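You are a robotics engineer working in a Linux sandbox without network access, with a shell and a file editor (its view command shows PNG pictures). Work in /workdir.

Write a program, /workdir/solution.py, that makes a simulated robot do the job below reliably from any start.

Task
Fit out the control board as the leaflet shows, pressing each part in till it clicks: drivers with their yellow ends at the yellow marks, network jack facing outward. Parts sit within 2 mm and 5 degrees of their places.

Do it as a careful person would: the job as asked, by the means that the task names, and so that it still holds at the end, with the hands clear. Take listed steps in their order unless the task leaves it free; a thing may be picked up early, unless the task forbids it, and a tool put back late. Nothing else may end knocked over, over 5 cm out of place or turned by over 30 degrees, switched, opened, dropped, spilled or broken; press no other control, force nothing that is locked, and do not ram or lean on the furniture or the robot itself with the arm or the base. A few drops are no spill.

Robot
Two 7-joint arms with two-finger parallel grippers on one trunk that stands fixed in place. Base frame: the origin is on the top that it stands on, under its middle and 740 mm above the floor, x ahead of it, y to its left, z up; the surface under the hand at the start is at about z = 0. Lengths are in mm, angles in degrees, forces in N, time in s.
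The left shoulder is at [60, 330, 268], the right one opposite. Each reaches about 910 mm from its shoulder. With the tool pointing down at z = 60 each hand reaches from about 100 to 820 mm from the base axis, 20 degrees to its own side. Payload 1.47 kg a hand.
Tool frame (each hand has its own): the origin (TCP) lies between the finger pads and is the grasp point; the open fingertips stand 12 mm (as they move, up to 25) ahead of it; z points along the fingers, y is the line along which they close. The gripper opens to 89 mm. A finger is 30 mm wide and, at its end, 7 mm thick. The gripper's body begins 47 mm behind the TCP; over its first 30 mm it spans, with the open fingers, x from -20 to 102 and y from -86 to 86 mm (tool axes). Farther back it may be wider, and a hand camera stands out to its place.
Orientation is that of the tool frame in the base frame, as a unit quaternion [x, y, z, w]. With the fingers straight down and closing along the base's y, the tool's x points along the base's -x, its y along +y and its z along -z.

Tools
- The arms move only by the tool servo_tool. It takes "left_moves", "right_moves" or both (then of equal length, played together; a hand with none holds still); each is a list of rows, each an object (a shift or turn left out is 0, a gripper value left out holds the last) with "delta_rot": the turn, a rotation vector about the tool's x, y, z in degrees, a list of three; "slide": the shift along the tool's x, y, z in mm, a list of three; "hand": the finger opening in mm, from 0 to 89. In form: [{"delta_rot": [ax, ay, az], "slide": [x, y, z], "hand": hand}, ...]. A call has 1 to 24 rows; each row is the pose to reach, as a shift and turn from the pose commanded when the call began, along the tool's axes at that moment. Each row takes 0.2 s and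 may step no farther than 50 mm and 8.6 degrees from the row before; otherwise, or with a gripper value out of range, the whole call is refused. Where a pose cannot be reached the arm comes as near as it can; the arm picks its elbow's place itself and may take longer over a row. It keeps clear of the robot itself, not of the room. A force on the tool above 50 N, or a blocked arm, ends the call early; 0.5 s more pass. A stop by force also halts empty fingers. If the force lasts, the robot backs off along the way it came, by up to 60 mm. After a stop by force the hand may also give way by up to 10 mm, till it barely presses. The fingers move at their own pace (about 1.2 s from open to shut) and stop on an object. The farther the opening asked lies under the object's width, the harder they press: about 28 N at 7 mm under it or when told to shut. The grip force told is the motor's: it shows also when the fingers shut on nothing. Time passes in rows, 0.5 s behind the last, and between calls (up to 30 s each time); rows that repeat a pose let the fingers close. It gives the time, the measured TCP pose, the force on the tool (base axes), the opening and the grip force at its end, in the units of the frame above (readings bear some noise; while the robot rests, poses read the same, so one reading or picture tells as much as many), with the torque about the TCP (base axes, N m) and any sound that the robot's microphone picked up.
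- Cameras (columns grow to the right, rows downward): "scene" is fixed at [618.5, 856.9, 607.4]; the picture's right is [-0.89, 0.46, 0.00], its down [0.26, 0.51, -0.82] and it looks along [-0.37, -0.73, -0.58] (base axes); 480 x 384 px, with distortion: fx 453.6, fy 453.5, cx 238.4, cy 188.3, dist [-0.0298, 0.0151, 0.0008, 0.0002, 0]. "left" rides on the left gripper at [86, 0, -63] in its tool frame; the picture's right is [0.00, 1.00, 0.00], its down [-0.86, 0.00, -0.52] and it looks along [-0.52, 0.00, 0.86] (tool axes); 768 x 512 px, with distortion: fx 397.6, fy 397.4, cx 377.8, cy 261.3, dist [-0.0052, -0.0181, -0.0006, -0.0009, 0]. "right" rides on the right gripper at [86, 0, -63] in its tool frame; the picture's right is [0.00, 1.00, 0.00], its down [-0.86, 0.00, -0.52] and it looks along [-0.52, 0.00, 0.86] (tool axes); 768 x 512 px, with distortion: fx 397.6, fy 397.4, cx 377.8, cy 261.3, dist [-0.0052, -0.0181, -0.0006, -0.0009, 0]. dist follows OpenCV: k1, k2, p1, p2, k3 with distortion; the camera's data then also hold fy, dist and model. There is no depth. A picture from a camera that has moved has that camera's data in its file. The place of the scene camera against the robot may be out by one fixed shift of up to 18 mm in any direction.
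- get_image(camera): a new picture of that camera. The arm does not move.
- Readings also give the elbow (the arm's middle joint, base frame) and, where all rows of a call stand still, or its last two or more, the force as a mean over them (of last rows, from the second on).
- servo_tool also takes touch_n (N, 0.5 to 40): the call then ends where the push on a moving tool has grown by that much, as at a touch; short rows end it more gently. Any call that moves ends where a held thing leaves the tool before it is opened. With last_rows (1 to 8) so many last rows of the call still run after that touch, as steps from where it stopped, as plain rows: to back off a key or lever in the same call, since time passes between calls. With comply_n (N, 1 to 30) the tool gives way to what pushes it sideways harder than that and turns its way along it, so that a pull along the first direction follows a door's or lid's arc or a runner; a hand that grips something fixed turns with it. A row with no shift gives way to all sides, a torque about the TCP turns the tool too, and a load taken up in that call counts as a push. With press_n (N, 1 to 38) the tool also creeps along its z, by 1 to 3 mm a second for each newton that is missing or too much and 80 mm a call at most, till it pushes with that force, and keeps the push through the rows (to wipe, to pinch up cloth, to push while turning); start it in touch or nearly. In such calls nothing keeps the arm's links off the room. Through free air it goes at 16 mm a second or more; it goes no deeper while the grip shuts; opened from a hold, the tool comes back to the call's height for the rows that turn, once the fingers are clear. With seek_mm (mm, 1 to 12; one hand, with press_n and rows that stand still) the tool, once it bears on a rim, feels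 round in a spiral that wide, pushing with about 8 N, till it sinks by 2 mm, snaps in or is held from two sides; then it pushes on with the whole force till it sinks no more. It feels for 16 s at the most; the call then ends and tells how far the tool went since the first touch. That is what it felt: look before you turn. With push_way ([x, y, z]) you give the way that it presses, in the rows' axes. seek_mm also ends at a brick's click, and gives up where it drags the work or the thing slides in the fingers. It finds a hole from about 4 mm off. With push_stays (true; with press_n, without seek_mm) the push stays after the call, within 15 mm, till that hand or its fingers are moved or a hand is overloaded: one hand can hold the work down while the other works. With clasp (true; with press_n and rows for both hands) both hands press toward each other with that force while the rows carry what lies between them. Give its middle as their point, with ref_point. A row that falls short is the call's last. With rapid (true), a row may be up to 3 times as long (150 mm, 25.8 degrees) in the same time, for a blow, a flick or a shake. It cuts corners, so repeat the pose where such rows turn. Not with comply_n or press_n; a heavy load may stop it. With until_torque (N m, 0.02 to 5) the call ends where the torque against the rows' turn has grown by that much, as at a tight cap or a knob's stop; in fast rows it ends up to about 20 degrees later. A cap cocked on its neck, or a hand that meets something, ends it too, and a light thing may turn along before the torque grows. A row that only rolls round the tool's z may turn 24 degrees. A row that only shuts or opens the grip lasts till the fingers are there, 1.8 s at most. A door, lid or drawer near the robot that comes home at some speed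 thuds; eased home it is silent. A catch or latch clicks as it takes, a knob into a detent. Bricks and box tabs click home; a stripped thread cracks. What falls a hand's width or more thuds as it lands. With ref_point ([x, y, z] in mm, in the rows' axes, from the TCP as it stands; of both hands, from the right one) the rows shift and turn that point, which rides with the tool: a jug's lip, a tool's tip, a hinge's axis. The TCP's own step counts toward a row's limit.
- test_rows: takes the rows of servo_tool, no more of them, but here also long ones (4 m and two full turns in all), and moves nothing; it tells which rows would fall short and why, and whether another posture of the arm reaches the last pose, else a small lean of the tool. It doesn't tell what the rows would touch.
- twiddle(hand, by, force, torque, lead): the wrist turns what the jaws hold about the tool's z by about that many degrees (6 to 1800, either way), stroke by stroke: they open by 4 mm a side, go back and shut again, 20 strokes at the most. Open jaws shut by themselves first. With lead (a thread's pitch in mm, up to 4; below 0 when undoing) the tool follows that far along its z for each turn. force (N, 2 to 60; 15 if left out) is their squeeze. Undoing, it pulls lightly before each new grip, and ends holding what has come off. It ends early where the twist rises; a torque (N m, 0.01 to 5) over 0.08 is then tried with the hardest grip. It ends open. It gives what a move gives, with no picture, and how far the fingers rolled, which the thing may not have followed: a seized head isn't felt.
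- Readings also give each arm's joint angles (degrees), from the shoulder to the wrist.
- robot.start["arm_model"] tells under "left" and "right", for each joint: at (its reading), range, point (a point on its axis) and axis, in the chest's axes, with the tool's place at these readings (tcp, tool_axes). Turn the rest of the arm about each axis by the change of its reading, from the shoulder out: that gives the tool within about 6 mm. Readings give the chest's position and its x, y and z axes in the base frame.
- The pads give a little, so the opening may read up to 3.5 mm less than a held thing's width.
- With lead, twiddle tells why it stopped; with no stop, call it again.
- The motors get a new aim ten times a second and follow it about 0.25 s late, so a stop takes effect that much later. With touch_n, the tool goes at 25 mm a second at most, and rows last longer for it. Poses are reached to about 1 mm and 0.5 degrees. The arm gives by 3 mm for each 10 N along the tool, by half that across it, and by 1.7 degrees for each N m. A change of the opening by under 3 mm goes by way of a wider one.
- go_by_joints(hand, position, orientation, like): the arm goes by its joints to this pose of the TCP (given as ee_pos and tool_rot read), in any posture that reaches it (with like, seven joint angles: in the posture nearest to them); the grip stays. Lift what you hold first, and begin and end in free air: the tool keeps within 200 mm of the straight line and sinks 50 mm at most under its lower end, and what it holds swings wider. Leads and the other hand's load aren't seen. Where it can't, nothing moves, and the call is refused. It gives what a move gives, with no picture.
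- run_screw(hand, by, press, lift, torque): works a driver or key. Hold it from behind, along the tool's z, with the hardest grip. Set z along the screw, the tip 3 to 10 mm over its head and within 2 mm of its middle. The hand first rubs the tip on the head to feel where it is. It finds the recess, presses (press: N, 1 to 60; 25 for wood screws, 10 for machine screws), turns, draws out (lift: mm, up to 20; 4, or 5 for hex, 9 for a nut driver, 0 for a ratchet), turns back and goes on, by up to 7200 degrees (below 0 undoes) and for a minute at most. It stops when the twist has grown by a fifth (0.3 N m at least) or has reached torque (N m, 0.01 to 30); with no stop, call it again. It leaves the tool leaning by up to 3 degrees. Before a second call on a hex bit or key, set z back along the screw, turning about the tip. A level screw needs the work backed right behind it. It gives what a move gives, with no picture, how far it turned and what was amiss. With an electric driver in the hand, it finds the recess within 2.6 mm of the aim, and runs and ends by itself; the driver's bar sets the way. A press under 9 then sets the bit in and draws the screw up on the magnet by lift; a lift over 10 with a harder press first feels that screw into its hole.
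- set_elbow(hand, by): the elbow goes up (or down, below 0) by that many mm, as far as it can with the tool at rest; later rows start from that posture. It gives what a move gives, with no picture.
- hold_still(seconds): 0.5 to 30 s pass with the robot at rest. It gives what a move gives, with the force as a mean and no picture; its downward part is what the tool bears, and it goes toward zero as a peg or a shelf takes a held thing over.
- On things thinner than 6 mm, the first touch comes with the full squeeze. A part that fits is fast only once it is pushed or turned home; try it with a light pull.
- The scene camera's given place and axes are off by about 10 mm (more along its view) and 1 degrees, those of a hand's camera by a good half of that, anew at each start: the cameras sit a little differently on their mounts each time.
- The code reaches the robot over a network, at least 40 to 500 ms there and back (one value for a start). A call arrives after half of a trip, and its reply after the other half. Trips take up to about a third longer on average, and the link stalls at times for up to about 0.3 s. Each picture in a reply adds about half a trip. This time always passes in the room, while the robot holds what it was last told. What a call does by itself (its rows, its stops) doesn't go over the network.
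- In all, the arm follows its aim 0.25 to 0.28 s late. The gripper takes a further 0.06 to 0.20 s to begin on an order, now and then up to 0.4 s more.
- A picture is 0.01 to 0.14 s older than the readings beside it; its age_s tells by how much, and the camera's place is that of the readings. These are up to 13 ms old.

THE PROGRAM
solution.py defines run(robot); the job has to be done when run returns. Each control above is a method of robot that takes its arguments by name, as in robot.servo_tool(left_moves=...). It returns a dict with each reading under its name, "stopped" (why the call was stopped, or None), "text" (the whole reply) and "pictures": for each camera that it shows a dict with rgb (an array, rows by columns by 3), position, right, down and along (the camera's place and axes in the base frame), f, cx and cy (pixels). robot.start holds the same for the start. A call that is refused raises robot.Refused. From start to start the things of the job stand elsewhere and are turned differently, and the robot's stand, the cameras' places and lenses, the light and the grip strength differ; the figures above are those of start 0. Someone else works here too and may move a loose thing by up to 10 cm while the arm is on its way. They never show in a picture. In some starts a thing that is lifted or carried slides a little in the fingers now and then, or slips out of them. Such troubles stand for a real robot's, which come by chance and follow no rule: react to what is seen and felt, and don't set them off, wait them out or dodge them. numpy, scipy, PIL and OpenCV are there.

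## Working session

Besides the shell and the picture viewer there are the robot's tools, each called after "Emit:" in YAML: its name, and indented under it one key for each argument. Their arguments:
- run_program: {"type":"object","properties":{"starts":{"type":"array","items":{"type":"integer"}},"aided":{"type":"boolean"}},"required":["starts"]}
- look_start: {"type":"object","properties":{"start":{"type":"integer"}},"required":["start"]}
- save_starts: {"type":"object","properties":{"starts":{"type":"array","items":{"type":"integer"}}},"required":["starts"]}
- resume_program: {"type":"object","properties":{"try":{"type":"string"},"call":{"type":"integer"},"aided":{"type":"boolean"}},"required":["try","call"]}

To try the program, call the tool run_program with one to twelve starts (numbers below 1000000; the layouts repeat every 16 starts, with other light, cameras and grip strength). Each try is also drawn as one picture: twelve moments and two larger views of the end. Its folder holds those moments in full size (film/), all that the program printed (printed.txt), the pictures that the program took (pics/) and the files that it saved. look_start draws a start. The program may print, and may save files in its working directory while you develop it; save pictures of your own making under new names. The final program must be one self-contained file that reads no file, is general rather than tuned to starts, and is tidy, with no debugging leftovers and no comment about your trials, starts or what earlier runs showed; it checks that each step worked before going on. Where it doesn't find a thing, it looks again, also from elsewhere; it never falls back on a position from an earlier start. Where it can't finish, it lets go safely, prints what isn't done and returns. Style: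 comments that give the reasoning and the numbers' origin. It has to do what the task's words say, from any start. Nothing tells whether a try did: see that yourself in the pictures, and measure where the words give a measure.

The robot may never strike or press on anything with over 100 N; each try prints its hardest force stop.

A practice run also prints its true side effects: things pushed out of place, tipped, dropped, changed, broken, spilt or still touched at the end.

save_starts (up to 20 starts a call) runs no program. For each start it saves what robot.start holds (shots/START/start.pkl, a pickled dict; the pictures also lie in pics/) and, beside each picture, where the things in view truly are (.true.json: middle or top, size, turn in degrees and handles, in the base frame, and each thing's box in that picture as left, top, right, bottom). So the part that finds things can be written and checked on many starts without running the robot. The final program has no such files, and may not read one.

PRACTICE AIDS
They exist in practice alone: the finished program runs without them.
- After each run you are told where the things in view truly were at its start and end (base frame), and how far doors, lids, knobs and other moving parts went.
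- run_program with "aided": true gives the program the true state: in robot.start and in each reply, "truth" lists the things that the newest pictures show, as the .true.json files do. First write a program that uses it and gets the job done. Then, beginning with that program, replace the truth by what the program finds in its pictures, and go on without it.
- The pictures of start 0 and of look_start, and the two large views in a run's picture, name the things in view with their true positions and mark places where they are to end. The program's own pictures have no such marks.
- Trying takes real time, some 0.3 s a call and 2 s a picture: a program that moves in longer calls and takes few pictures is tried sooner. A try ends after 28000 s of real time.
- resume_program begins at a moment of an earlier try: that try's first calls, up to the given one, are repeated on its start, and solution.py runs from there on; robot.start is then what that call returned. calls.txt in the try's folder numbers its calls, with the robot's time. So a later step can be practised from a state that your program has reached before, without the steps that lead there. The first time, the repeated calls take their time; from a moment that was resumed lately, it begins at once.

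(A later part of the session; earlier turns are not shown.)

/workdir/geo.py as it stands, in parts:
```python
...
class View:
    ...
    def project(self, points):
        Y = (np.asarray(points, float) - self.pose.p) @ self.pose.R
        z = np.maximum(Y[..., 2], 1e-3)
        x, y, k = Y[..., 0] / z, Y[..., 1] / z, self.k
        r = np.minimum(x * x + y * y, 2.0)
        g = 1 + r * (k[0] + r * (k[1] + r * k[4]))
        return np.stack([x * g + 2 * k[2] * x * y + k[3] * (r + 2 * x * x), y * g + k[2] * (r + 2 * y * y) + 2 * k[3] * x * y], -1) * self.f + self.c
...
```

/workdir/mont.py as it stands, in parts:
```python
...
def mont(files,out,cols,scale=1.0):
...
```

```bash
cd /workdir && cat src/ex2.py; cat collect.py; cat solution.py
```

```text
from motion import *
import pickle
np.set_printoptions(precision=1,suppress=True,linewidth=200)
LOG=[]
def snap(A,tag):
    r=A.robot.get_image(camera=A.side);LOG.append(dict(tag=tag,side=A.side,pic=dict(r['pictures'][A.side]),truth=r.get('truth'),prev={k:v for k,v in A.reply.items() if k!='pictures'},other={k:v for k,v in A.other.reply.items() if k!='pictures'}));return r
def dump(robot):pickle.dump(dict(log=LOG,model=robot.start['arm_model']),open('log.pkl','wb'))
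def extra(r):return [l for l in r['text'].split('\n') if not l.startswith(('left_','right_','time','chest','stops so'))]
def truth(A,name):
    r=A.robot.get_image(camera=A.side);print('   T',[(t['name'],t['centre'],t['yaw'],t['tilt'],t['foot_top_z']) for t in r['truth'] if name in t['name']])
def go(A,pose):
    q=A.chain.solve([pose])[0];g=A.room_for(q)[0]
    if g<0:print('cannot',A.side,pose,g);return False
    A.travel(q);print('  go',A.side,np.degrees(q),np.degrees(A.q-q),A.pose.since(pose)[:3],A.reply['time']);return True
CAM=np.array([86.,0,-63]);AL=unit([-0.518,0,0.8554])
def lookpose(t,h,p,d):
    R=facing(h,p);return Pose(np.array(t)-R@AL*d-R@CAM,R)
def look(A,t,h,p,d,tag):
    if go(A,lookpose(t,h,p,d)):A.send([A.aim]);snap(A,tag)
def probe(A,n,step=.8,lim=25):
    for i in range(n):
        g=A.aim.moved([0,0,-step]);r=A.send([g]*3);print('  p',A.aim.p[2].round(1),A.pose.p,A.force,np.array(r[A.side+'_wrist_torque'])*100,extra(r))
        if A.force[2]>lim or r['stopped']:break
def setup(robot,leaf,B):
    Lf=Pose([*leaf[:2],0],turn([0,0,leaf[2]]))
    S=np.vstack([[block(-2000,2000,-2000,2000,-100,0)],carried([block(-102,102,-58,58,-16,10),block(-900,900,400,500,0,1500)],B.R,B.p),
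      carried([block(-210,210,-97,97,0,80),block(-210,210,-60,97,0,170),block(-210,210,-15,97,0,265)],Lf.R,Lf.p),[block(-15,15,-15,15,-30,8,36),block(-45,42,-32,32,38,88),block(-105,70,-28,28,86,105),rod((-15,0,102),(-150,0,780),25)]])
    room=lambda:S
    L=Arm(robot,'left',room);R=Arm(robot,'right',room);L.other=R;R.other=L;return L,R
def meet(G,T,rel,back=40,dbg=False):
    # rel: taker tool in giver tool
    sg=1 if G.side=='right' else -1
    c=[Pose([x,y,z],facing(sg*h,p)@turn([0,0,r])) for x,y,z in ((330,100,170),(300,40,200),(380,160,170)) for h in (50,70,90,110) for p in (30,45,60) for r in range(0,360,30)]
    qg=G.chain.solve(c);qt=T.chain.solve([g*rel for g in c]);qb=T.chain.solve([g*rel*Pose([0,0,-back]) for g in c])
    ob=G.room();s=np.minimum(np.minimum(G.room_for(qg,obstacles=ob),T.room_for(qt,obstacles=ob)),T.room_for(qb,obstacles=ob))
    ok=np.flatnonzero(s>15);cost=np.abs(qg[ok,4])+np.abs(qt[ok,4])+.3*(np.abs(qg[ok,6])+np.abs(qt[ok,6]))+np.abs(qg[ok,5]-1.5)+np.abs(qt[ok,5]-1.5)
    for k in ok[np.argsort(cost)][:4]:
        print(len(ok),c[k].p,c[k].R[:,2],np.degrees(qg[k]),np.degrees(qt[k]),clearance(G.chain.solids(qg[k],hand_solids(18.5)),T.chain.solids(qt[k],hand_solids(12))[0]))
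    k=ok[cost.argmin()];return c[k],qg[k],qb[k]
PARK={'left':Pose([330,560,300],facing(-90)),'right':Pose([300,-200,380],facing(-30))}
import sys; sys.path[:0]=['/workdir','/workdir/src']
from ex2 import *
def run(robot):
  try:
    T={}
    def note(r):
        for t in r.get('truth') or []:
            k=[k for k,v in T.items() if v['name']==t['name'] and np.linalg.norm(np.subtract(v['centre'],t['centre']))<20]
            T[k[0] if k else len(T)]=t
    note(robot.start)
    lf=[t for t in T.values() if 'leaflet' in t['name']][0]
    B=Pose([320,185,15.6],turn([0,0,-135]))
    L,R=setup(robot,(*lf['centre'][:2],lf['yaw']),B);PARK['left']=Pose([260,600,260],facing(-60));PARK['right']=Pose([283,-174,390],facing(-120))
    R.line(R.aim.moved([0,0,380-R.aim.p[2]]));go(L,PARK['left'])
    def see(A,pose,tag,w=None):
        q=A.chain.solve([pose])[0]
        if A.room_for(q)[0]<5:print('cannot',tag,pose);return
        try:A.travel(q)
        except Trouble as e:print(tag,e,extra(A.reply));A.aim=A.pose
        note(snap(A,tag))
    def best(A,poses):
        q=A.chain.solve(poses);g=A.room_for(q);c=np.where(g>10,np.nan_to_num(np.abs(q-A.q).max(1)),99);return poses[c.argmin()] if c.min()<99 else None
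    for t,h,p,d in (([180,-20,0],-45,-25,450),([180,170,0],170,-15,430),([350,190,0],-45,-10,480)):see(R,lookpose(t,h,p,d),'survey')
    for h,p,d in ((-45,0,260),(-135,-10,240),(135,0,260)):see(R,lookpose(B.p,h,p,d),'board')
    parts=lambda:[t for t in T.values() if 'leaflet' not in t['name'] and 'rack' not in t['name']]
    done=[]
    def tour(A,test):
        A.grip(35)
        while True:
            P=[t for t in parts() if test(np.array(t['centre'])) and not any(np.linalg.norm(np.subtract(t['centre'],d))<12 for d in done)]
            if not P:break
            t=min(P,key=lambda t:np.linalg.norm(t['centre']-A.pose.p));c=np.array(t['centre']);done.append(c)
            a=best(A,[lookpose(c,h,0,195) for h in range(0,360,20)]) or best(A,[lookpose(c,h,p,200) for h in range(0,360,20) for p in (-20,15)])
            if a is None:print('no look',t);continue
            see(A,a,'close '+t['name']);h0=np.degrees(np.arctan2(-a.R[1,0],-a.R[0,0]))
            b=best(A,[Pose([*c[:2],c[2]+80],facing(h0+h)) for h in (-110,-90,-70,70,90,110)]) or best(A,[lookpose(c,h0+h,p,220) for h in (-70,-50,50,70) for p in (-20,0,15)])
            if b is not None:see(A,b,'pre '+t['name'])
    tour(R,lambda c:c[1]<230 and np.hypot(c[0]-60,c[1]+330)<640)
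    go(R,PARK['right'])
    for t,h,p,d in (([560,400,0],-45,-20,450),([380,420,0],135,-25,430)):see(L,lookpose(t,h,p,d),'survey')
    for h,p,d in ((-60,10,280),(-135,0,240),(135,-15,260)):see(L,lookpose(B.p,h,p,d),'board')
    tour(L,lambda c:True)
  finally:dump(robot)
import sys; sys.path[:0]=['/workdir','/workdir/src']
from ex2 import *
def run(robot):
    B=Pose([353.6,219.6,15.6],turn([0,0,-135]))
    L,R=setup(robot,(572,1,-135),B)
    def gj(A,c):
        P=A.chain.poses(c)[0];dq=np.degrees(np.abs(c-A.q));t=A.reply['time'];path=A.chain.poses(np.linspace(A.q,c,20));X=np.array([p.p for p in path]);d=unit(X[-1]-X[0]+1e-6)
        info=f'len {np.linalg.norm(np.diff(X,axis=0),axis=1).sum():.0f} sink {min(X[0,2],X[-1,2])-X[:,2].min():.0f} off {np.linalg.norm(np.cross(X-X[0],d),axis=1).max():.0f}'
        try:
            A.read(robot.go_by_joints(hand=A.side,position=P.p.tolist(),orientation=Rotation.from_matrix(P.R).as_quat().tolist(),like=np.degrees(c).tolist()));A.aim=P
            print(A.side[0],P.p.round(),'dq',dq.round(),info,'dt %.1f'%(A.reply['time']-t),'q3 %.1f'%np.degrees(A.q[2]),A.pose.since(P)[:3],[x for x in extra(A.reply) if 'allow' not in x])
        except robot.Refused as e:
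            print('REFUSED',e,P.p.round(),dq.round(),info);A.send(A.chain.poses(A.between(A.q,c,42,7.5)[1:]))
    def tr(A,p):
        q=A.chain.solve([p])[0]
        if A.room_for(q)[0]<3:print('skip',p);return
        for c in A.route(q):gj(A,c)
    R.line(R.aim.moved([0,0,100]));tr(L,Pose([260,600,260],facing(-60)))
    P=[Pose([283,-174,390],facing(-120)),Pose([350,220,100],facing(135)),Pose([350,220,100],facing(-45)),Pose([350,220,100],facing(20)),Pose([350,220,100],facing(90)),Pose([355,220,100],facing(90)),Pose([200,0,100],facing(100)),Pose([420,50,100],facing(-100)),Pose([150,-100,100],facing(170)),Pose([274,286,96],facing(57)),Pose([300,60,130],facing(60,40)),Pose([130,230,90],facing(140,25)),Pose([85,0,90],facing(170,25)),Pose([283,-174,390],facing(-120))]
    for p in P:tr(R,p)
    for p in [Pose([350,220,100],facing(135)),Pose([650,330,100],facing(60)),Pose([360,540,100],facing(-40)),Pose([160,240,90],facing(140,25)),Pose([370,270,100],facing(-45)),Pose([260,600,260],facing(-60))]:tr(L,p)
```

```bash
cd /workdir && cat show.py cal.py fitparts.py mont.py rect.py; ls runs; python3 -c "
import pickle
d=pickle.load(open('runs/014_start5/log.pkl','rb'))
for i,l in enumerate(d['log']): print(i,l['tag'],l['side'],l['pic']['position'])
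print(d['log'][0]['truth'][:3]); print(d['log'][0]['pic'].keys())
"
```

```text
import pickle,sys,cv2,numpy as np
from mont import mont
D=pickle.load(open(f'runs/{sys.argv[1]}/log.pkl','rb'))['log']
if len(sys.argv)==2:print([(i,e['tag'],e['side'][0]) for i,e in enumerate(D)])
else:
    ids=eval(sys.argv[2]);box=eval(sys.argv[5]) if len(sys.argv)>5 else (0,0,768,512)
    ims=[]
    for i in ids:
        im=(255*(D[i]['pic']['rgb'][box[1]:box[3],box[0]:box[2],::-1]/255.)**.7).astype(np.uint8).copy();cv2.putText(im,str(i),(2,12),0,.4,(0,255,255));ims.append(im)
    mont(ims,'v/a.png',int(sys.argv[3]),float(sys.argv[4]))
from geo import *
import pickle,sys
from scipy.optimize import least_squares
np.set_printoptions(precision=2,suppress=True,linewidth=170)
def coarse(v,B):
    best=None
    im=v.img;G=sum(cv2.GaussianBlur(np.abs(cv2.Sobel(im,-1,*o)).sum(2),(0,0),1.5) for o in ((1,0),(0,1)));G=np.sqrt(G)
    idx=visible_edges(v,BOARD,B)
    for dz in (-12,-8,-4,0,4,8,12):
        uv=v.project(B(BOARD.mids[idx])+v.pose.R[:,2]*dz)
        for dx in range(-24,25,2):
            for dy in range(-24,25,2):
                q=np.clip(np.round(uv+[dx,dy]).astype(int),0,[767,511]);s=G[q[:,1],q[:,0]].mean()
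                if best is None or s>best[0]:best=(s,dx,dy,dz)
    _,dx,dy,dz=best;d=(B.p-v.pose.p)@v.pose.R[:,2]
    return B.moved(v.pose.R@[dx*d/v.f[0],dy*d/v.f[0],dz])
for run,xy in (('006_start0',(353.6,219)),('006_start5',(283,149)),('006_start6',(353,219))):
  D=pickle.load(open(f'runs/{run}/log.pkl','rb'))
  if run=='006_start0':D['log']+=pickle.load(open(f'runs/005_start0/log.pkl','rb'))['log']
  for side in ('left','right'):
    O=[];B=Pose([*xy,15.6],turn([0,0,-135]))
    for e in D['log']:
        if e['tag']!='board' or e['side']!=side:continue
        v=View(e['pic']);p,q,info,rows=fit(BOARD,coarse(v,B),[(v,[])],[10,10,10,2,2,2],(6,5,4,3,2,1.5))
        if q<.45 or np.linalg.norm(v.pose.p-B.p)<130:print('skip',q);continue
        _,d,g,idx,uv,n=rows[0];m=(np.abs(d)<.8)&(g>8);O.append((v,BOARD.mids[idx[m]],uv[m],n[m],v.f.copy(),v.c.copy(),v.k.copy()))
    def solve(name,si,pv):
        sig=np.r_[[8]*3,[1]*3,[5,5,1e-3,1e-3,1e-3,2],si];sv=np.array([1,1,1,.3,.3,.3])*pv
        def res(x):
            c=x[:len(sig)]*sig;dv=x[len(sig):].reshape(-1,6)*sv;out=[]
            for (v,X,uv,n,f,cc,k),d in zip(O,dv):
                v.pose=v.told*Pose(c[:3]+d[:3],turn(c[3:6]+d[3:]));v.f=f*(1+c[12]/100+np.array([0,c[13]/100]));v.c=cc+c[14:16];v.k=k+[c[16]/100,0,0,0,0]
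                out.append(((v.project(B.moved(c[6:12])(X))-uv)*n).sum(1)/.5)
            return np.r_[np.concatenate(out),x]
        r=least_squares(res,np.zeros(len(sig)+6*len(O)),max_nfev=15);c=r.x[:len(sig)]*sig;dv=r.x[len(sig):].reshape(-1,6)*sv
        print(run,side,name,len(O),'cost',round(r.cost),'mount',c[:6],'B',B.moved(c[6:12]).p[:2],round(c[11],2),'K',c[12:],'dv',dv.std(0))
    solve('none',[1e-4]*5,.15);solve('f   ',[2,1e-4,1e-4,1e-4,1e-4],.15);solve('all ',[2,1,5,5,2],.15)
from geo import *
import pickle,sys
from mont import mont
np.set_printoptions(precision=2,suppress=True,linewidth=170)
def dimfit(make,P,groups,fixed=(),reaches=(4,3,2,1.5,1.2,1.2),slack=(5,5,.02,.1,.1,10),vslack=.15):
    # groups: list of [pose,[views]]
    keys=[k for k in P if k not in fixed];x=np.array([P[k] for k in keys],float);x0=x.copy();n=len(x)
    mk=lambda x:make({**P,**dict(zip(keys,x))})
    nv=sum(len(g[1]) for g in groups);N=n+6*len(groups)+2*nv
    for reach in reaches:
        S=mk(x);dlo=[];dhi=[]
        for j in range(n):
            y=x.copy();y[j]+=1e-3;S2=mk(y);dlo.append((S2.lo-S.lo)*1e3);dhi.append((S2.hi-S.hi)*1e3)
        k=S.src[:,0].astype(int);w=S.src[:,1:];dM=np.array(dlo)[:,k]*(1-w)+np.array(dhi)[:,k]*w
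        A=[];r=[];wt=[];c=n+6*len(groups)
        for a,(ps,views) in enumerate(groups):
            for v in views:
                idx=visible_edges(v,S,ps);X=ps(S.mids[idx]);uv,nn,d,g=find_edges(v,X,S.halves[idx]@ps.R.T,reach);J=jacobian(v,X,nn,ps.p)
                M=np.zeros((len(X),N));M[:,:n]=np.einsum('ij,kij->ik',J[:,:3]@ps.R,dM[:,idx]);M[:,n+6*a:n+6*a+6]=J;M[:,c:c+2]=nn;c+=2
                A.append(M);r.append(d);wt.append(np.minimum(g,20)/20)
        A=np.vstack(A);r=np.concatenate(r);wt=np.concatenate(wt);dx=np.zeros(N)
        reg=np.r_[np.full(n,1.),np.tile(.1/np.array(slack)**2,len(groups)),np.full(2*nv,.1/(3*vslack)**2)]
        for _ in range(8):
            ww=wt/(1+((r-A@dx)/(reach/3))**2);H=A.T@(A*ww[:,None])+np.diag(reg);dx=np.linalg.solve(H,A.T@(ww*r))
        x+=dx[:n]
        for a,g in enumerate(groups):g[0]=g[0].moved(dx[n+6*a:n+6*a+6])
    print(np.median(np.abs(r-A@dx)[wt>0]),{k:round(float(v),2) for k,v in zip(keys,x)},[g[0] for g in groups])
    return mk(x)
def driver(P):
    b=[slab('white',0,0,P['w'],P['l'],P['z0'],P['z1']),('yellow',-P['yw']/2,P['yw']/2,P['y0'],P['y1'],P['z1'],P['yh']),('blue',-P['hw']/2,P['hw']/2,P['h0'],P['h1'],P['z1'],P['hb'])]
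    b+=[('blue',x-P['ft']/2,x+P['ft']/2,P['h0'],P['h1'],P['hb'],P['H']) for x in np.linspace(-1,1,5)*(P['hw']-P['ft'])/2]
    b+=[slab('black',x,0,2.5,P['l'],6,P['z0']) for x in (-6.35,6.35)]+[slab('pin',x,0,.7,18.4,0,6)+(0,) for x in (-6.35,6.35)]
    return Shape(b,3)
def net(P):
    b=[slab('navy',0,0,P['w'],P['l'],P['z0'],P['z1']),('silver',-P['jw']/2,P['jw']/2,P['j0'],P['j1'],P['z1'],P['H']),('black',-P['ow']/2,P['ow']/2,P['j0']-.1,P['j0'],P['o0'],P['o1'])]
    return Shape(b,3)
def term(P):
    return Shape([slab('green',0,0,P['w'],P['l'],P['z0'],P['H'])],3)
def fuse(P):
    return Shape([slab('blue',0,0,P['t'],P['w'],P['z0'],P['z1']),slab('blue',0,0,P['ct'],P['cw'],P['z1'],P['H'])]+[slab('silver',0,y,.8,P['bw'],0,P['z0']) for y in (-P['by'],P['by'])],3)
if __name__=='__main__':
    D=pickle.load(open('runs/005_start0/log.pkl','rb'));M={'left':[3.99,1.29,.06,.22,.26,-.11],'right':[-.67,-1.15,14.1,-.05,-.25,-.22]}
    V=[View(e['pic']) for e in D['log']]
    for v,e in zip(V,D['log']):c=M[e['side']];v.pose=v.told*Pose(c[:3],turn(c[3:]))
    ims=[]
    for mk,P,ps,ids,fx,sl in [(driver,dict(w=15.2,l=20.3,z0=8.5,z1=10.1,yw=14,y0=-10,y1=-5.5,yh=13,hw=14,h0=-4.8,h1=9.5,hb=12,ft=1.2,H=22),Pose([485,362,0],turn([0,0,-51])),range(9,15),(),(5,5,.002,.01,.01,10)),
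      (net,dict(w=24,l=26,z0=8.5,z1=10.1,jw=16,j0=-8,j1=13,H=23.6,ow=12,o0=12.5,o1=20),Pose([405,165,0],turn([0,0,220])),[25,26,27,1,2,3,4,5,6,7,8],(),(5,5,.002,.01,.01,10)),
      (term,dict(w=16,l=13,z0=7,H=22),Pose([323,33,0],turn([0,0,110])),[28,29,30],(),(5,5,.002,.01,.01,10)),
      (fuse,dict(t=4.4,w=18.6,z0=6.5,z1=17,ct=5,cw=19.1,H=19,bw=5.2,by=4.65),Pose([274,286,2.3],turn([0,0,57])@turn([0,88,0]))*Pose([0,0,-9.5]),[31,32,33,1,2,5],('H',),(5,5,.3,1,1,10))]:
        vs=[V[i] for i in ids];ps=fit(mk(P),ps,[(v,[]) for v in vs],[3,3,.01,.01,.01,5],(5,4,3))[0]
        g=[[ps,vs]];S=dimfit(mk,P,g,fx,slack=sl);ims+=[draw(v,[(S,g[0][0])],380) for v in vs[:5 if mk is driver else 4 if mk is net else 3]]
    mont(ims,'v/a.png',5)
import sys,cv2,numpy as np
def mont(files,out,cols,scale=1.0):
    ims=[cv2.imread(f) if isinstance(f,str) else f for f in files]
    ims=[cv2.resize(i,None,fx=scale,fy=scale,interpolation=cv2.INTER_AREA if scale<1 else cv2.INTER_CUBIC) for i in ims]
    h=max(i.shape[0] for i in ims);w=max(i.shape[1] for i in ims)
    rows=(len(ims)+cols-1)//cols
    M=np.zeros((rows*h,cols*w,3),np.uint8)
    for k,i in enumerate(ims):
        r,c=divmod(k,cols);M[r*h:r*h+i.shape[0],c*w:c*w+i.shape[1]]=i
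    cv2.imwrite(out,M)
if __name__=='__main__':
    mont(sys.argv[4:],sys.argv[1],int(sys.argv[2]),float(sys.argv[3]))
from geo import *
def rectify(v,o,ex,ey,xr,yr,k=3,grid=20,gamma=.5):
    xs=np.arange(xr[0],xr[1],1/k);ys=np.arange(yr[0],yr[1],1/k)
    X=np.array(o)+xs[None,:,None]*np.array(ex)+ys[:,None,None]*np.array(ey)
    uv=v.project(X).astype(np.float32)
    im=cv2.remap(v.rgb[:,:,::-1].copy(),uv[...,0],uv[...,1],cv2.INTER_CUBIC)
    im=(255*(im/255.)**gamma).astype(np.uint8);ov=im.copy()
    for x in range(int(np.ceil(xr[0]/grid))*grid,int(xr[1]),grid):
        c=int((x-xr[0])*k);cv2.line(ov,(c,0),(c,len(ys)),(0,0,255),1);cv2.putText(im,str(x),(c+2,12),0,.4,(0,255,255))
    for y in range(int(np.ceil(yr[0]/grid))*grid,int(yr[1]),grid):
        c=int((y-yr[0])*k);cv2.line(ov,(0,c),(len(xs),c),(0,0,255),1);cv2.putText(im,str(y),(0,c-2),0,.4,(0,255,255))
    return cv2.addWeighted(im,.72,ov,.28,0)
002_start5
003_start0
004_start0
005_start0
006_start0
006_start5
006_start6
007_start0
008_start0
009_start0
010_start10
010_start11
010_start4
010_start5
010_start7
010_start9
011_start11
012_start7
013_start0
014_start1
014_start10
014_start11
014_start12
014_start13
014_start2
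014_start3
014_start4
014_start5
014_start6
014_start7
014_start9
015_start2
016_start2
017_start2
0 survey right [144.9  14.3 448.2]
1 survey right [298.5 149.3 412.6]
2 survey right [226.4 313.3 447.9]
3 board right [223.7 280.2 238.6]
4 board right [382.1 245.8 240.7]
5 board right [415.1  89.7 238.6]
6 close network module right [398.4  -3.2 180.5]
7 pre network module right [465.6  82.2 155.6]
8 close terminal block right [414.2  38.9 174.5]
9 pre terminal block right [307.4  24.  150.6]
10 close fuse cover right [299.7 -83.1 180.3]
11 pre fuse cover right [295.4  71.2 157.6]
12 close terminal block right [225.9  87.  178.5]
13 pre terminal block right [331.1  65.1 154.7]
14 close blue fuse right [294.4 206.  185.3]
15 pre blue fuse right [292.8  98.3 161.6]
16 close red fuse right [327.8 121.2 185.3]
17 pre red fuse right [361.7 224.7 161.6]
18 survey left [497.7 462.1 441. ]
19 survey left [413.  387.7 426.9]
20 board left [227.5 344.1 226. ]
21 board left [408.1 272.3 220.6]
22 board left [371.  132.9 264.3]
23 close blue motor driver left [461.  171.5 177.1]
24 pre blue motor driver left [354.2 155.8 152.8]
25 close red motor driver left [375.5 140.1 176.6]
26 pre red motor driver left [470.2  89.8 153.5]
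27 close blue motor driver left [492.  141.5 176.3]
28 pre blue motor driver left [583.6 197.5 154. ]
29 close blue motor driver left [375.3 291.6 176.7]
30 pre blue motor driver left [377.4 170.  162. ]
[{'name': 'blue motor driver', 'centre': [384.0, 237.0, 11.0], 'size': [15.0, 20.0, 22.0], 'yaw': -131.0, 'tilt': 0, 'foot_top_z': [0.0, 22.0]}, {'name': 'blue motor driver', 'centre': [275.0, 293.0, 11.0], 'size': [15.0, 20.0, 22.0], 'yaw': -78.0, 'tilt': 0, 'foot_top_z': [0.0, 22.0]}, {'name': 'blue motor driver', 'centre': [509.0, 241.0, 11.0], 'size': [15.0, 20.0, 22.0], 'yaw': 113.0, 'tilt': 0, 'foot_top_z': [0.0, 22.0]}]
dict_keys(['position', 'right', 'down', 'along', 'f', 'cx', 'cy', 'fy', 'dist', 'model', 'age_s', 'rgb'])
```

```bash
cd /workdir && python3 show.py 014_start5 "[0,1,2,18]" 2 1
```

```text
(no output)
```

View /workdir/v/a.png

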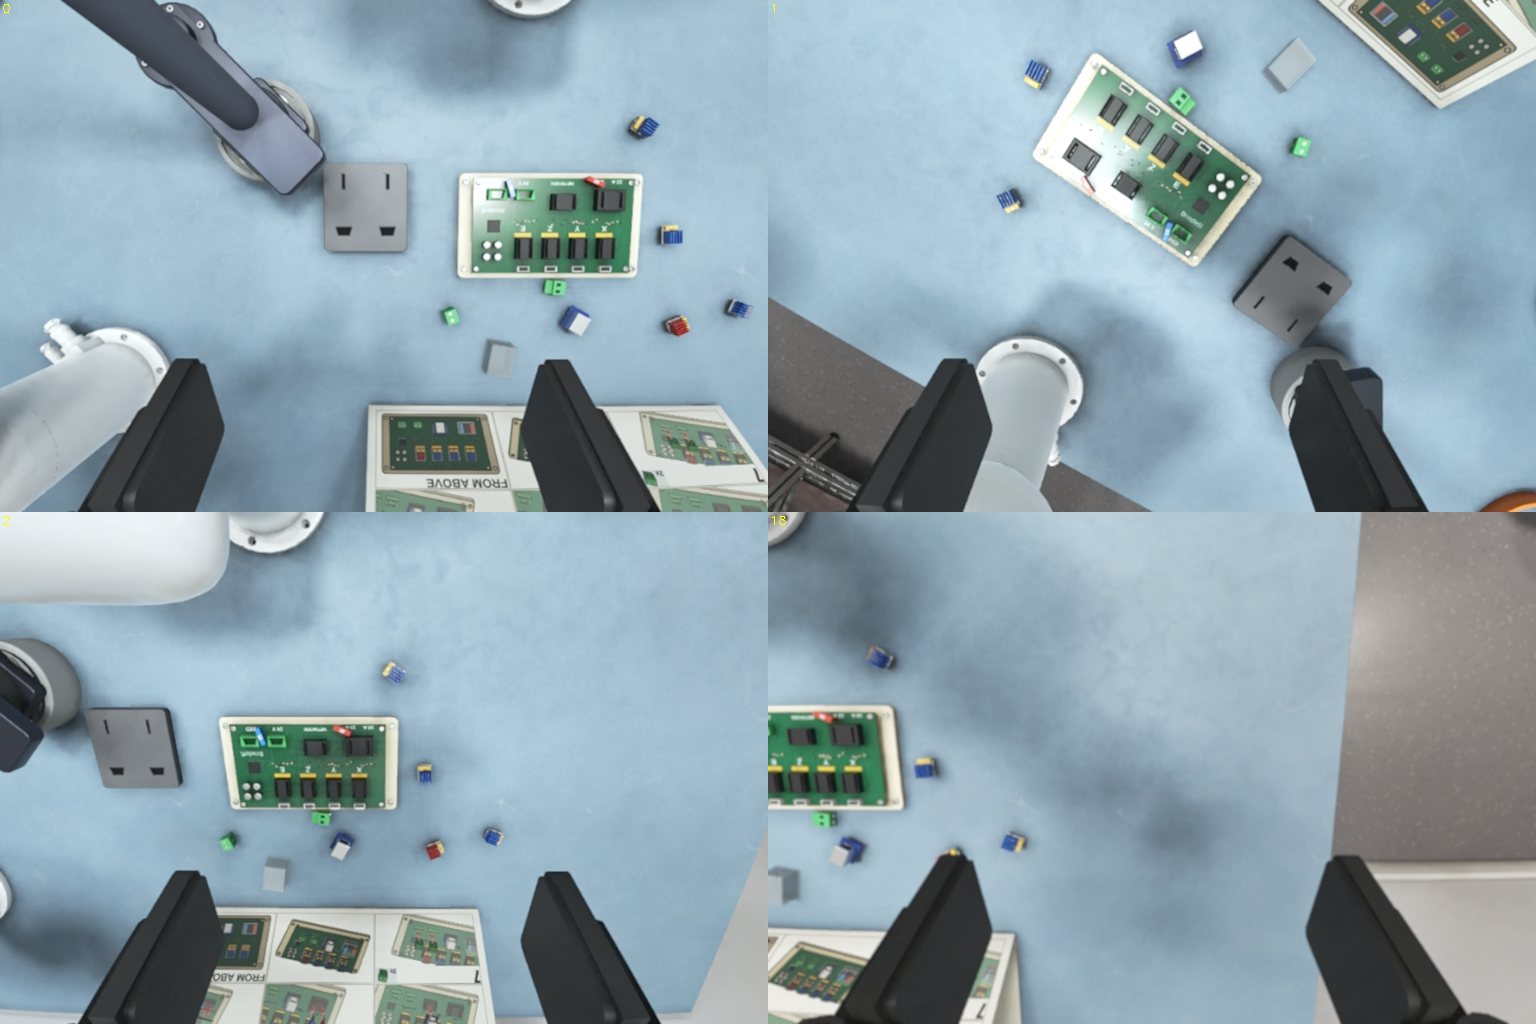

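```bash
cd /workdir && python3 show.py 014_start5 "[6,8,10,12,14,16,23,25,9,11,15,17]" 4 1.5 "(250,150,510,370)"
```

```text
(no output)
```

View /workdir/v/a.png

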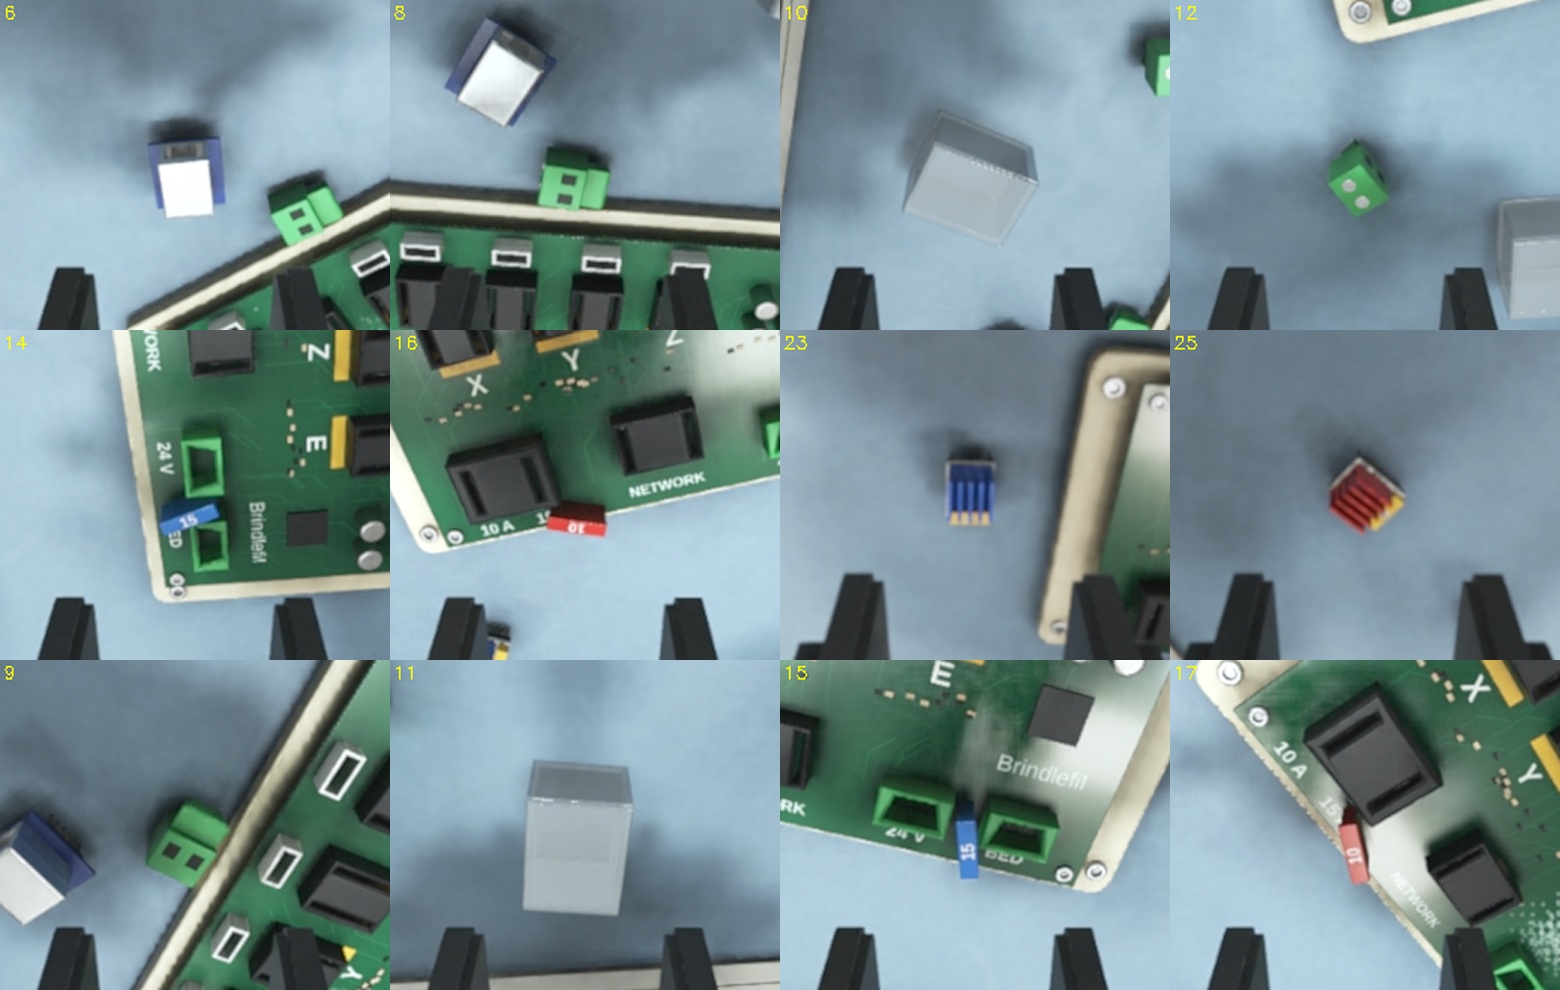

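```bash
cd /workdir && cat > lay.py <<'E'
import pickle,json,glob,numpy as np
def layout(s):
    T=[]
    def note(L):
        for t in L or []:
            if not any(u['name']==t['name'] and np.linalg.norm(np.subtract(u['centre'],t['centre']))<20 for u in T):T.append(t)
    for f in glob.glob(f'shots/{s}/**/*.true.json',recursive=True):
        j=json.load(open(f));note(j if isinstance(j,list) else j.get('things'))
    try:
        for l in pickle.load(open(f'runs/014_start{s}/log.pkl','rb'))['log']:note(l['truth'])
    except FileNotFoundError:pass
    return sorted(T,key=lambda t:t['name'])
if __name__=='__main__':
  for s in range(16):
    print(s,'; '.join('%s(%d,%d,%d) y%d%s'%(''.join(w[0] for w in t['name'].split())+t['name'].split()[-1][1:3],*t['centre'],t['yaw'],' T%d z%s'%(t['tilt'],t['foot_top_z']) if t['tilt'] or t['foot_top_z'][0]>1 else '') for t in layout(s)))
E
python3 lay.py
```

```text
0 bfus(274,286,2) y57 T88 z[-1.0, 5.0]; bmdri(485,362,11) y-51; bmdri(264,372,11) y-111; bmdri(612,310,11) y-2; cblea(564,23,133) y-134; fcov(466,129,13) y66; nmod(405,165,12) y40; rfus(218,269,2) y-104 T88 z[-1.0, 5.0]; rmdri(453,208,11) y85; tblo(72,107,11) y-111; tblo(323,33,11) y110
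1 bfus(407,151,2) y-60 T88 z[-1.0, 5.0]; bmdri(452,512,11) y69; bmdri(414,321,11) y98; bmdri(578,197,11) y-42; cblea(572,1,133) y-135; fcov(293,-48,13) y-28; frac(194,88,7) y-135; nmod(454,113,12) y101; rfus(402,60,2) y98 T88 z[-1.0, 5.0]; rmdri(506,330,11) y-149; tblo(221,350,11) y-6; tblo(528,217,11) y-162
2 bfus(423,48,2) y-30 T88 z[-1.0, 5.0]; bmdri(279,417,11) y14; bmdri(269,306,11) y53; bmdri(558,325,11) y-3; cblea(572,1,133) y-135; fcov(154,239,13) y-47; frac(194,88,7) y-135; nmod(502,390,12) y-35; rfus(559,206,2) y173 T88 z[-1.0, 5.0]; rmdri(571,269,11) y-169; tblo(465,151,11) y-20; tblo(321,-4,11) y-155
3 bfus(390,11,2) y-12 T88 z[-1.0, 5.0]; bmdri(454,416,11) y-4; bmdri(502,340,11) y78; bmdri(485,290,11) y-162; cblea(561,-27,133) y-135; fcov(434,92,13) y-67; frac(194,88,7) y-135; nmod(366,547,12) y71; rfus(246,-103,2) y-67 T88 z[-1.0, 5.0]; rmdri(561,287,11) y-13; tblo(238,268,11) y-99; tblo(385,117,11) y-35
4 bfus(90,60,2) y-64 T88 z[-1.0, 5.0]; bmdri(572,487,11) y150; bmdri(327,434,11) y174; bmdri(584,366,11) y38; cblea(559,6,133) y-134; fcov(510,259,13) y81; frac(240,76,7) y-128; nmod(392,147,12) y16; rfus(192,283,2) y74 T88 z[-1.0, 5.0]; rmdri(293,371,11) y-127; rgea(-223,-202,11) y-132; tblo(278,128,8) y46 T90 z[0.0, 16.0]; tblo(359,90,11) y104
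5 bfus(218,141,18) y-117 T0 z[8.0, 27.0]; bmdri(384,237,11) y-131; bmdri(275,293,11) y-78; bmdri(509,241,11) y113; cblea(506,-64,133) y-135; fcov(351,5,13) y-55; frac(124,18,7) y-135; nmod(381,97,12) y16; rfus(277,209,18) y-68 T3 z[8.0, 28.0]; rmdri(470,176,11) y158; tblo(276,0,11) y154; tblo(337,105,7) y-51 T90 z[0.0, 13.0]
6 bfus(363,298,18) y-47 T0 z[8.0, 27.0]; bmdri(522,299,11) y112; bmdri(521,153,11) y-120; bmdri(554,221,11) y51; cblea(583,-2,133) y-136; fcov(396,104,13) y-118; frac(194,88,7) y-135; nmod(297,73,12) y51; rfus(331,320,2) y163 T88 z[-1.0, 5.0]; rmdri(474,204,11) y-90; tblo(259,322,11) y-16; tblo(246,270,11) y84
7 bfus(370,181,18) y-114 T0 z[8.0, 27.0]; bmdri(420,440,11) y69; bmdri(304,319,11) y-146; bmdri(482,314,11) y-100; cblea(520,-37,133) y-138; fcov(188,-103,13) y129; frac(124,18,7) y-135; nmod(245,405,12) y13; rfus(287,147,18) y-17 T0 z[8.0, 27.0]; rmdri(452,275,11) y-129; tblo(241,1,11) y-5; tblo(122,166,11) y-135
8 bfus(257,17,2) y-27 T88 z[-1.0, 5.0]; bmdri(453,488,11) y-58; bmdri(354,363,11) y-99; bmdri(683,360,11) y-7; cblea(565,4,133) y-134; fcov(209,190,13) y-59; frac(194,88,7) y-135; nmod(479,239,12) y-66; rfus(472,340,2) y-120 T88 z[-1.0, 5.0]; rmdri(579,259,11) y51; tblo(321,315,11) y177; tblo(338,14,11) y-31
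9 bfus(415,210,18) y-172 T0 z[8.0, 27.0]; bmdri(442,426,11) y-10; bmdri(514,322,11) y-42; bmdri(341,401,11) y-39; cblea(585,21,133) y-136; fcov(398,96,13) y48; frac(194,88,7) y-135; nmod(385,436,12) y-63; rfus(451,129,2) y9 T88 z[-1.0, 5.0]; rmdri(422,377,11) y86; rgea(-223,-202,11) y-132; tblo(76,-2,11) y-30; tblo(203,269,11) y-21
10 bfus(331,108,8) y118 T129 z[0.0, 16.0]; bmdri(660,323,11) y-11; bmdri(515,193,11) y-87; bmdri(638,237,11) y128; cblea(516,-42,133) y-139; fcov(293,323,13) y172; frac(194,88,7) y-135; nmod(527,252,12) y-127; rfus(234,159,9) y-105 T88 z[0.0, 19.0]; rmdri(529,351,11) y139; tblo(133,237,11) y43; tblo(422,66,11) y134
11 bfus(168,-113,2) y107 T88 z[-1.0, 5.0]; bmdri(402,186,11) y3; bmdri(315,334,11) y19; bmdri(419,269,11) y132; cblea(510,31,133) y-134; fcov(244,-79,13) y-82; frac(124,18,7) y-135; nmod(373,123,12) y-55; rfus(15,159,2) y-179 T88 z[-1.0, 5.0]; rmdri(334,85,11) y-89; tblo(212,-38,11) y-134; tblo(176,207,11) y106
12 bfus(169,189,2) y70 T88 z[-1.0, 5.0]; bmdri(433,381,11) y40; bmdri(359,466,11) y-64; bmdri(501,449,11) y-64; cblea(539,-35,133) y-133; fcov(207,-39,13) y-52; frac(194,88,7) y-135; nmod(516,296,12) y167; rfus(356,294,18) y-143 T0 z[8.0, 27.0]; rmdri(557,328,11) y120; tblo(429,121,11) y45; tblo(272,53,11) y-81
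13 bfus(260,-13,2) y42 T88 z[-1.0, 5.0]; bmdri(498,254,11) y1; bmdri(273,277,11) y-57; bmdri(534,215,11) y63; cblea(536,-31,133) y-136; fcov(387,49,13) y-154; frac(124,18,7) y-135; nmod(317,67,12) y135; rfus(200,31,2) y36 T88 z[-1.0, 5.0]; rmdri(472,217,11) y36; rgea(-293,-272,11) y-132; tblo(173,-88,11) y101; tblo(99,-147,11) y-10
14 bfus(484,168,2) y-174 T88 z[-1.0, 5.0]; bmdri(522,440,11) y9; bmdri(470,325,11) y-66; bmdri(535,334,11) y-147; cblea(537,-40,133) y-137; fcov(108,217,13) y9; frac(176,108,7) y-112; nmod(472,494,12) y68; rfus(191,32,2) y85 T88 z[-1.0, 5.0]; rmdri(558,256,11) y-121; tblo(428,101,11) y102; tblo(293,324,11) y107
15 bfus(238,277,2) y13 T88 z[-1.0, 5.0]; bmdri(629,331,11) y-104; bmdri(374,414,11) y38; bmdri(529,479,11) y3; cblea(539,15,133) y-132; frac(194,88,7) y-135; nmod(491,210,12) y48; rfus(295,162,18) y-28 T0 z[8.0, 27.0]; rmdri(603,274,11) y123; tblo(44,98,11) y-83
```

```bash
cd /workdir && cat > crops.py <<'E'
import pickle,sys,cv2,numpy as np
from mont import mont
from geo import *
S=[1,2,3,4,5,6,7,9,10,11,12,13]
def crops(name,tags,half=60):
    ims=[]
    for s in S:
        D=pickle.load(open(f'runs/014_start{s}/log.pkl','rb'))['log']
        for i,e in enumerate(D):
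            if name in e['tag'] and e['tag'].split()[0] in tags:
                v=View(e['pic']);T=[t for t in e['truth'] if t['name']==e['tag'].split(' ',1)[1]]
                if not T:continue
                uv=v.project([t['centre'] for t in T]);uv=uv[np.linalg.norm(uv-[384,256],axis=1).argmin()]
                im=cv2.getRectSubPix(v.rgb[:,:,::-1].copy(),(2*half,2*half),tuple(map(float,uv)));cv2.putText(im,f'{s}:{i}',(2,10),0,.35,(0,255,255));ims.append(im)
    return ims
if __name__=='__main__':
    ims=sum([crops(n,sys.argv[2].split(','),int(sys.argv[3])) for n in sys.argv[1].split(',')],[])
    mont(ims,'v/a.png',int(sys.argv[4]),float(sys.argv[5]))
E
python3 crops.py "blue fuse,red fuse" close,pre 45 9 2
```

```text
(no output)
```

View /workdir/v/a.png

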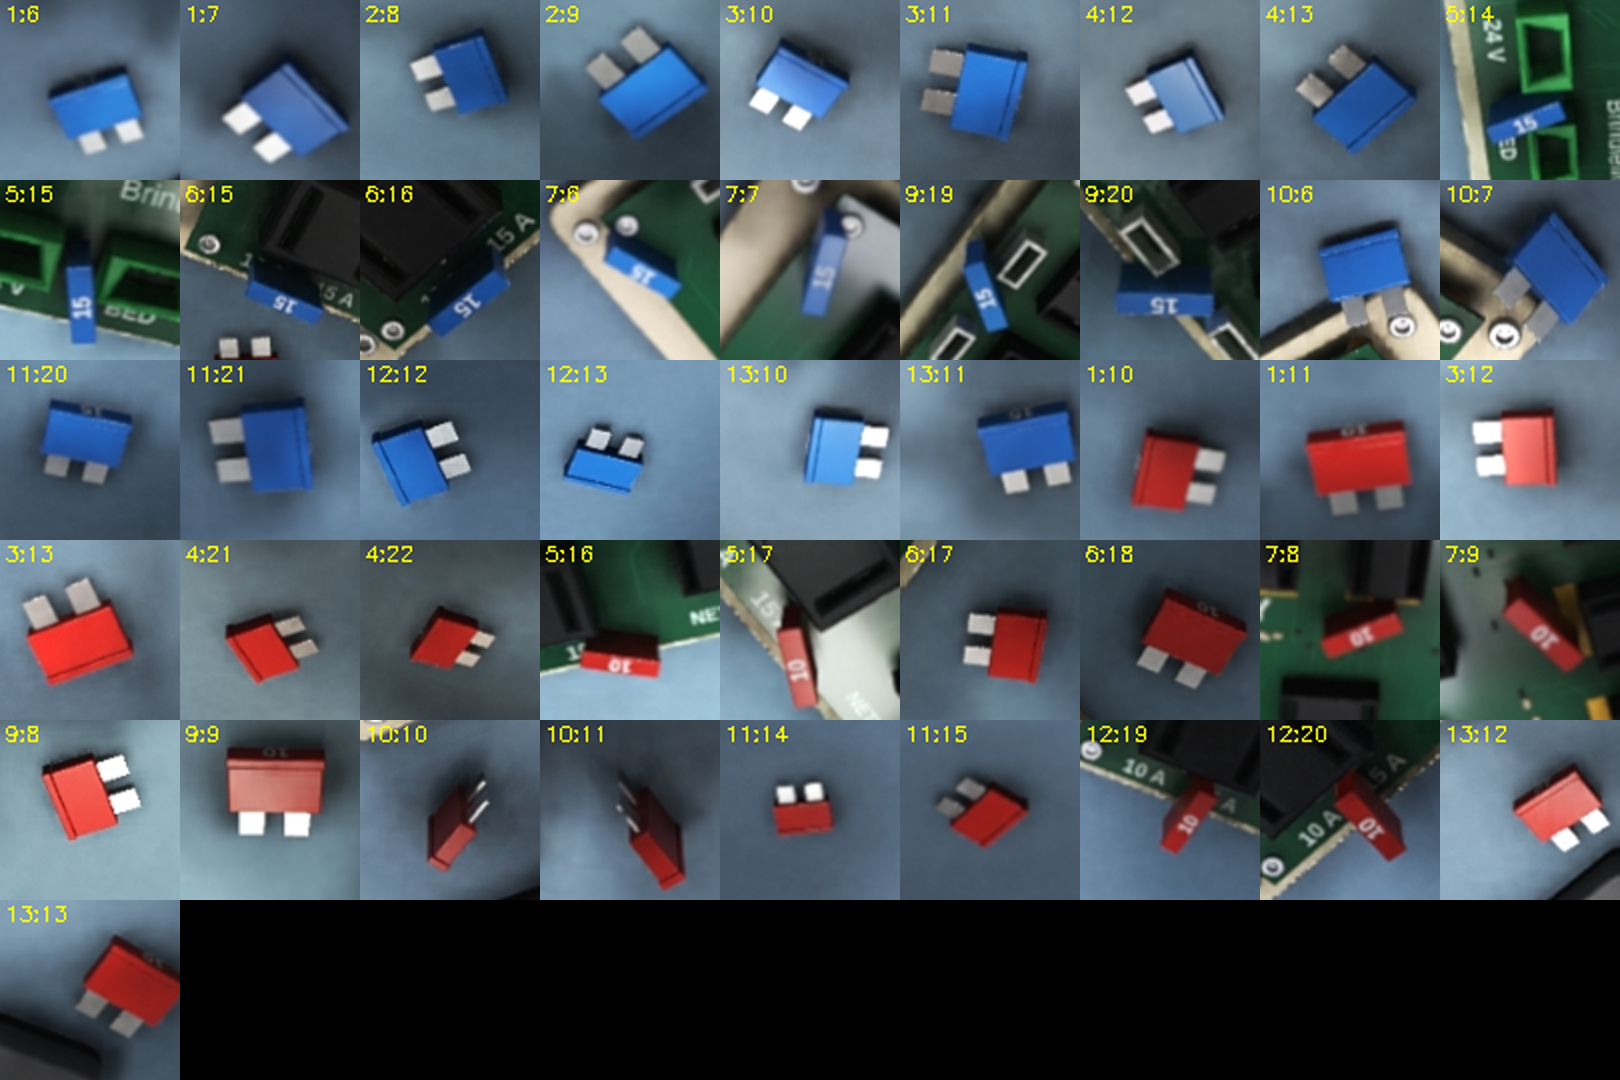

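```bash
cd /workdir && python3 crops.py "cover,network" close,pre 75 9 1.2 && cp v/a.png v/b.png && python3 crops.py "terminal,red motor,blue motor" close 42 11 1.75
```

```text
(no output)
```

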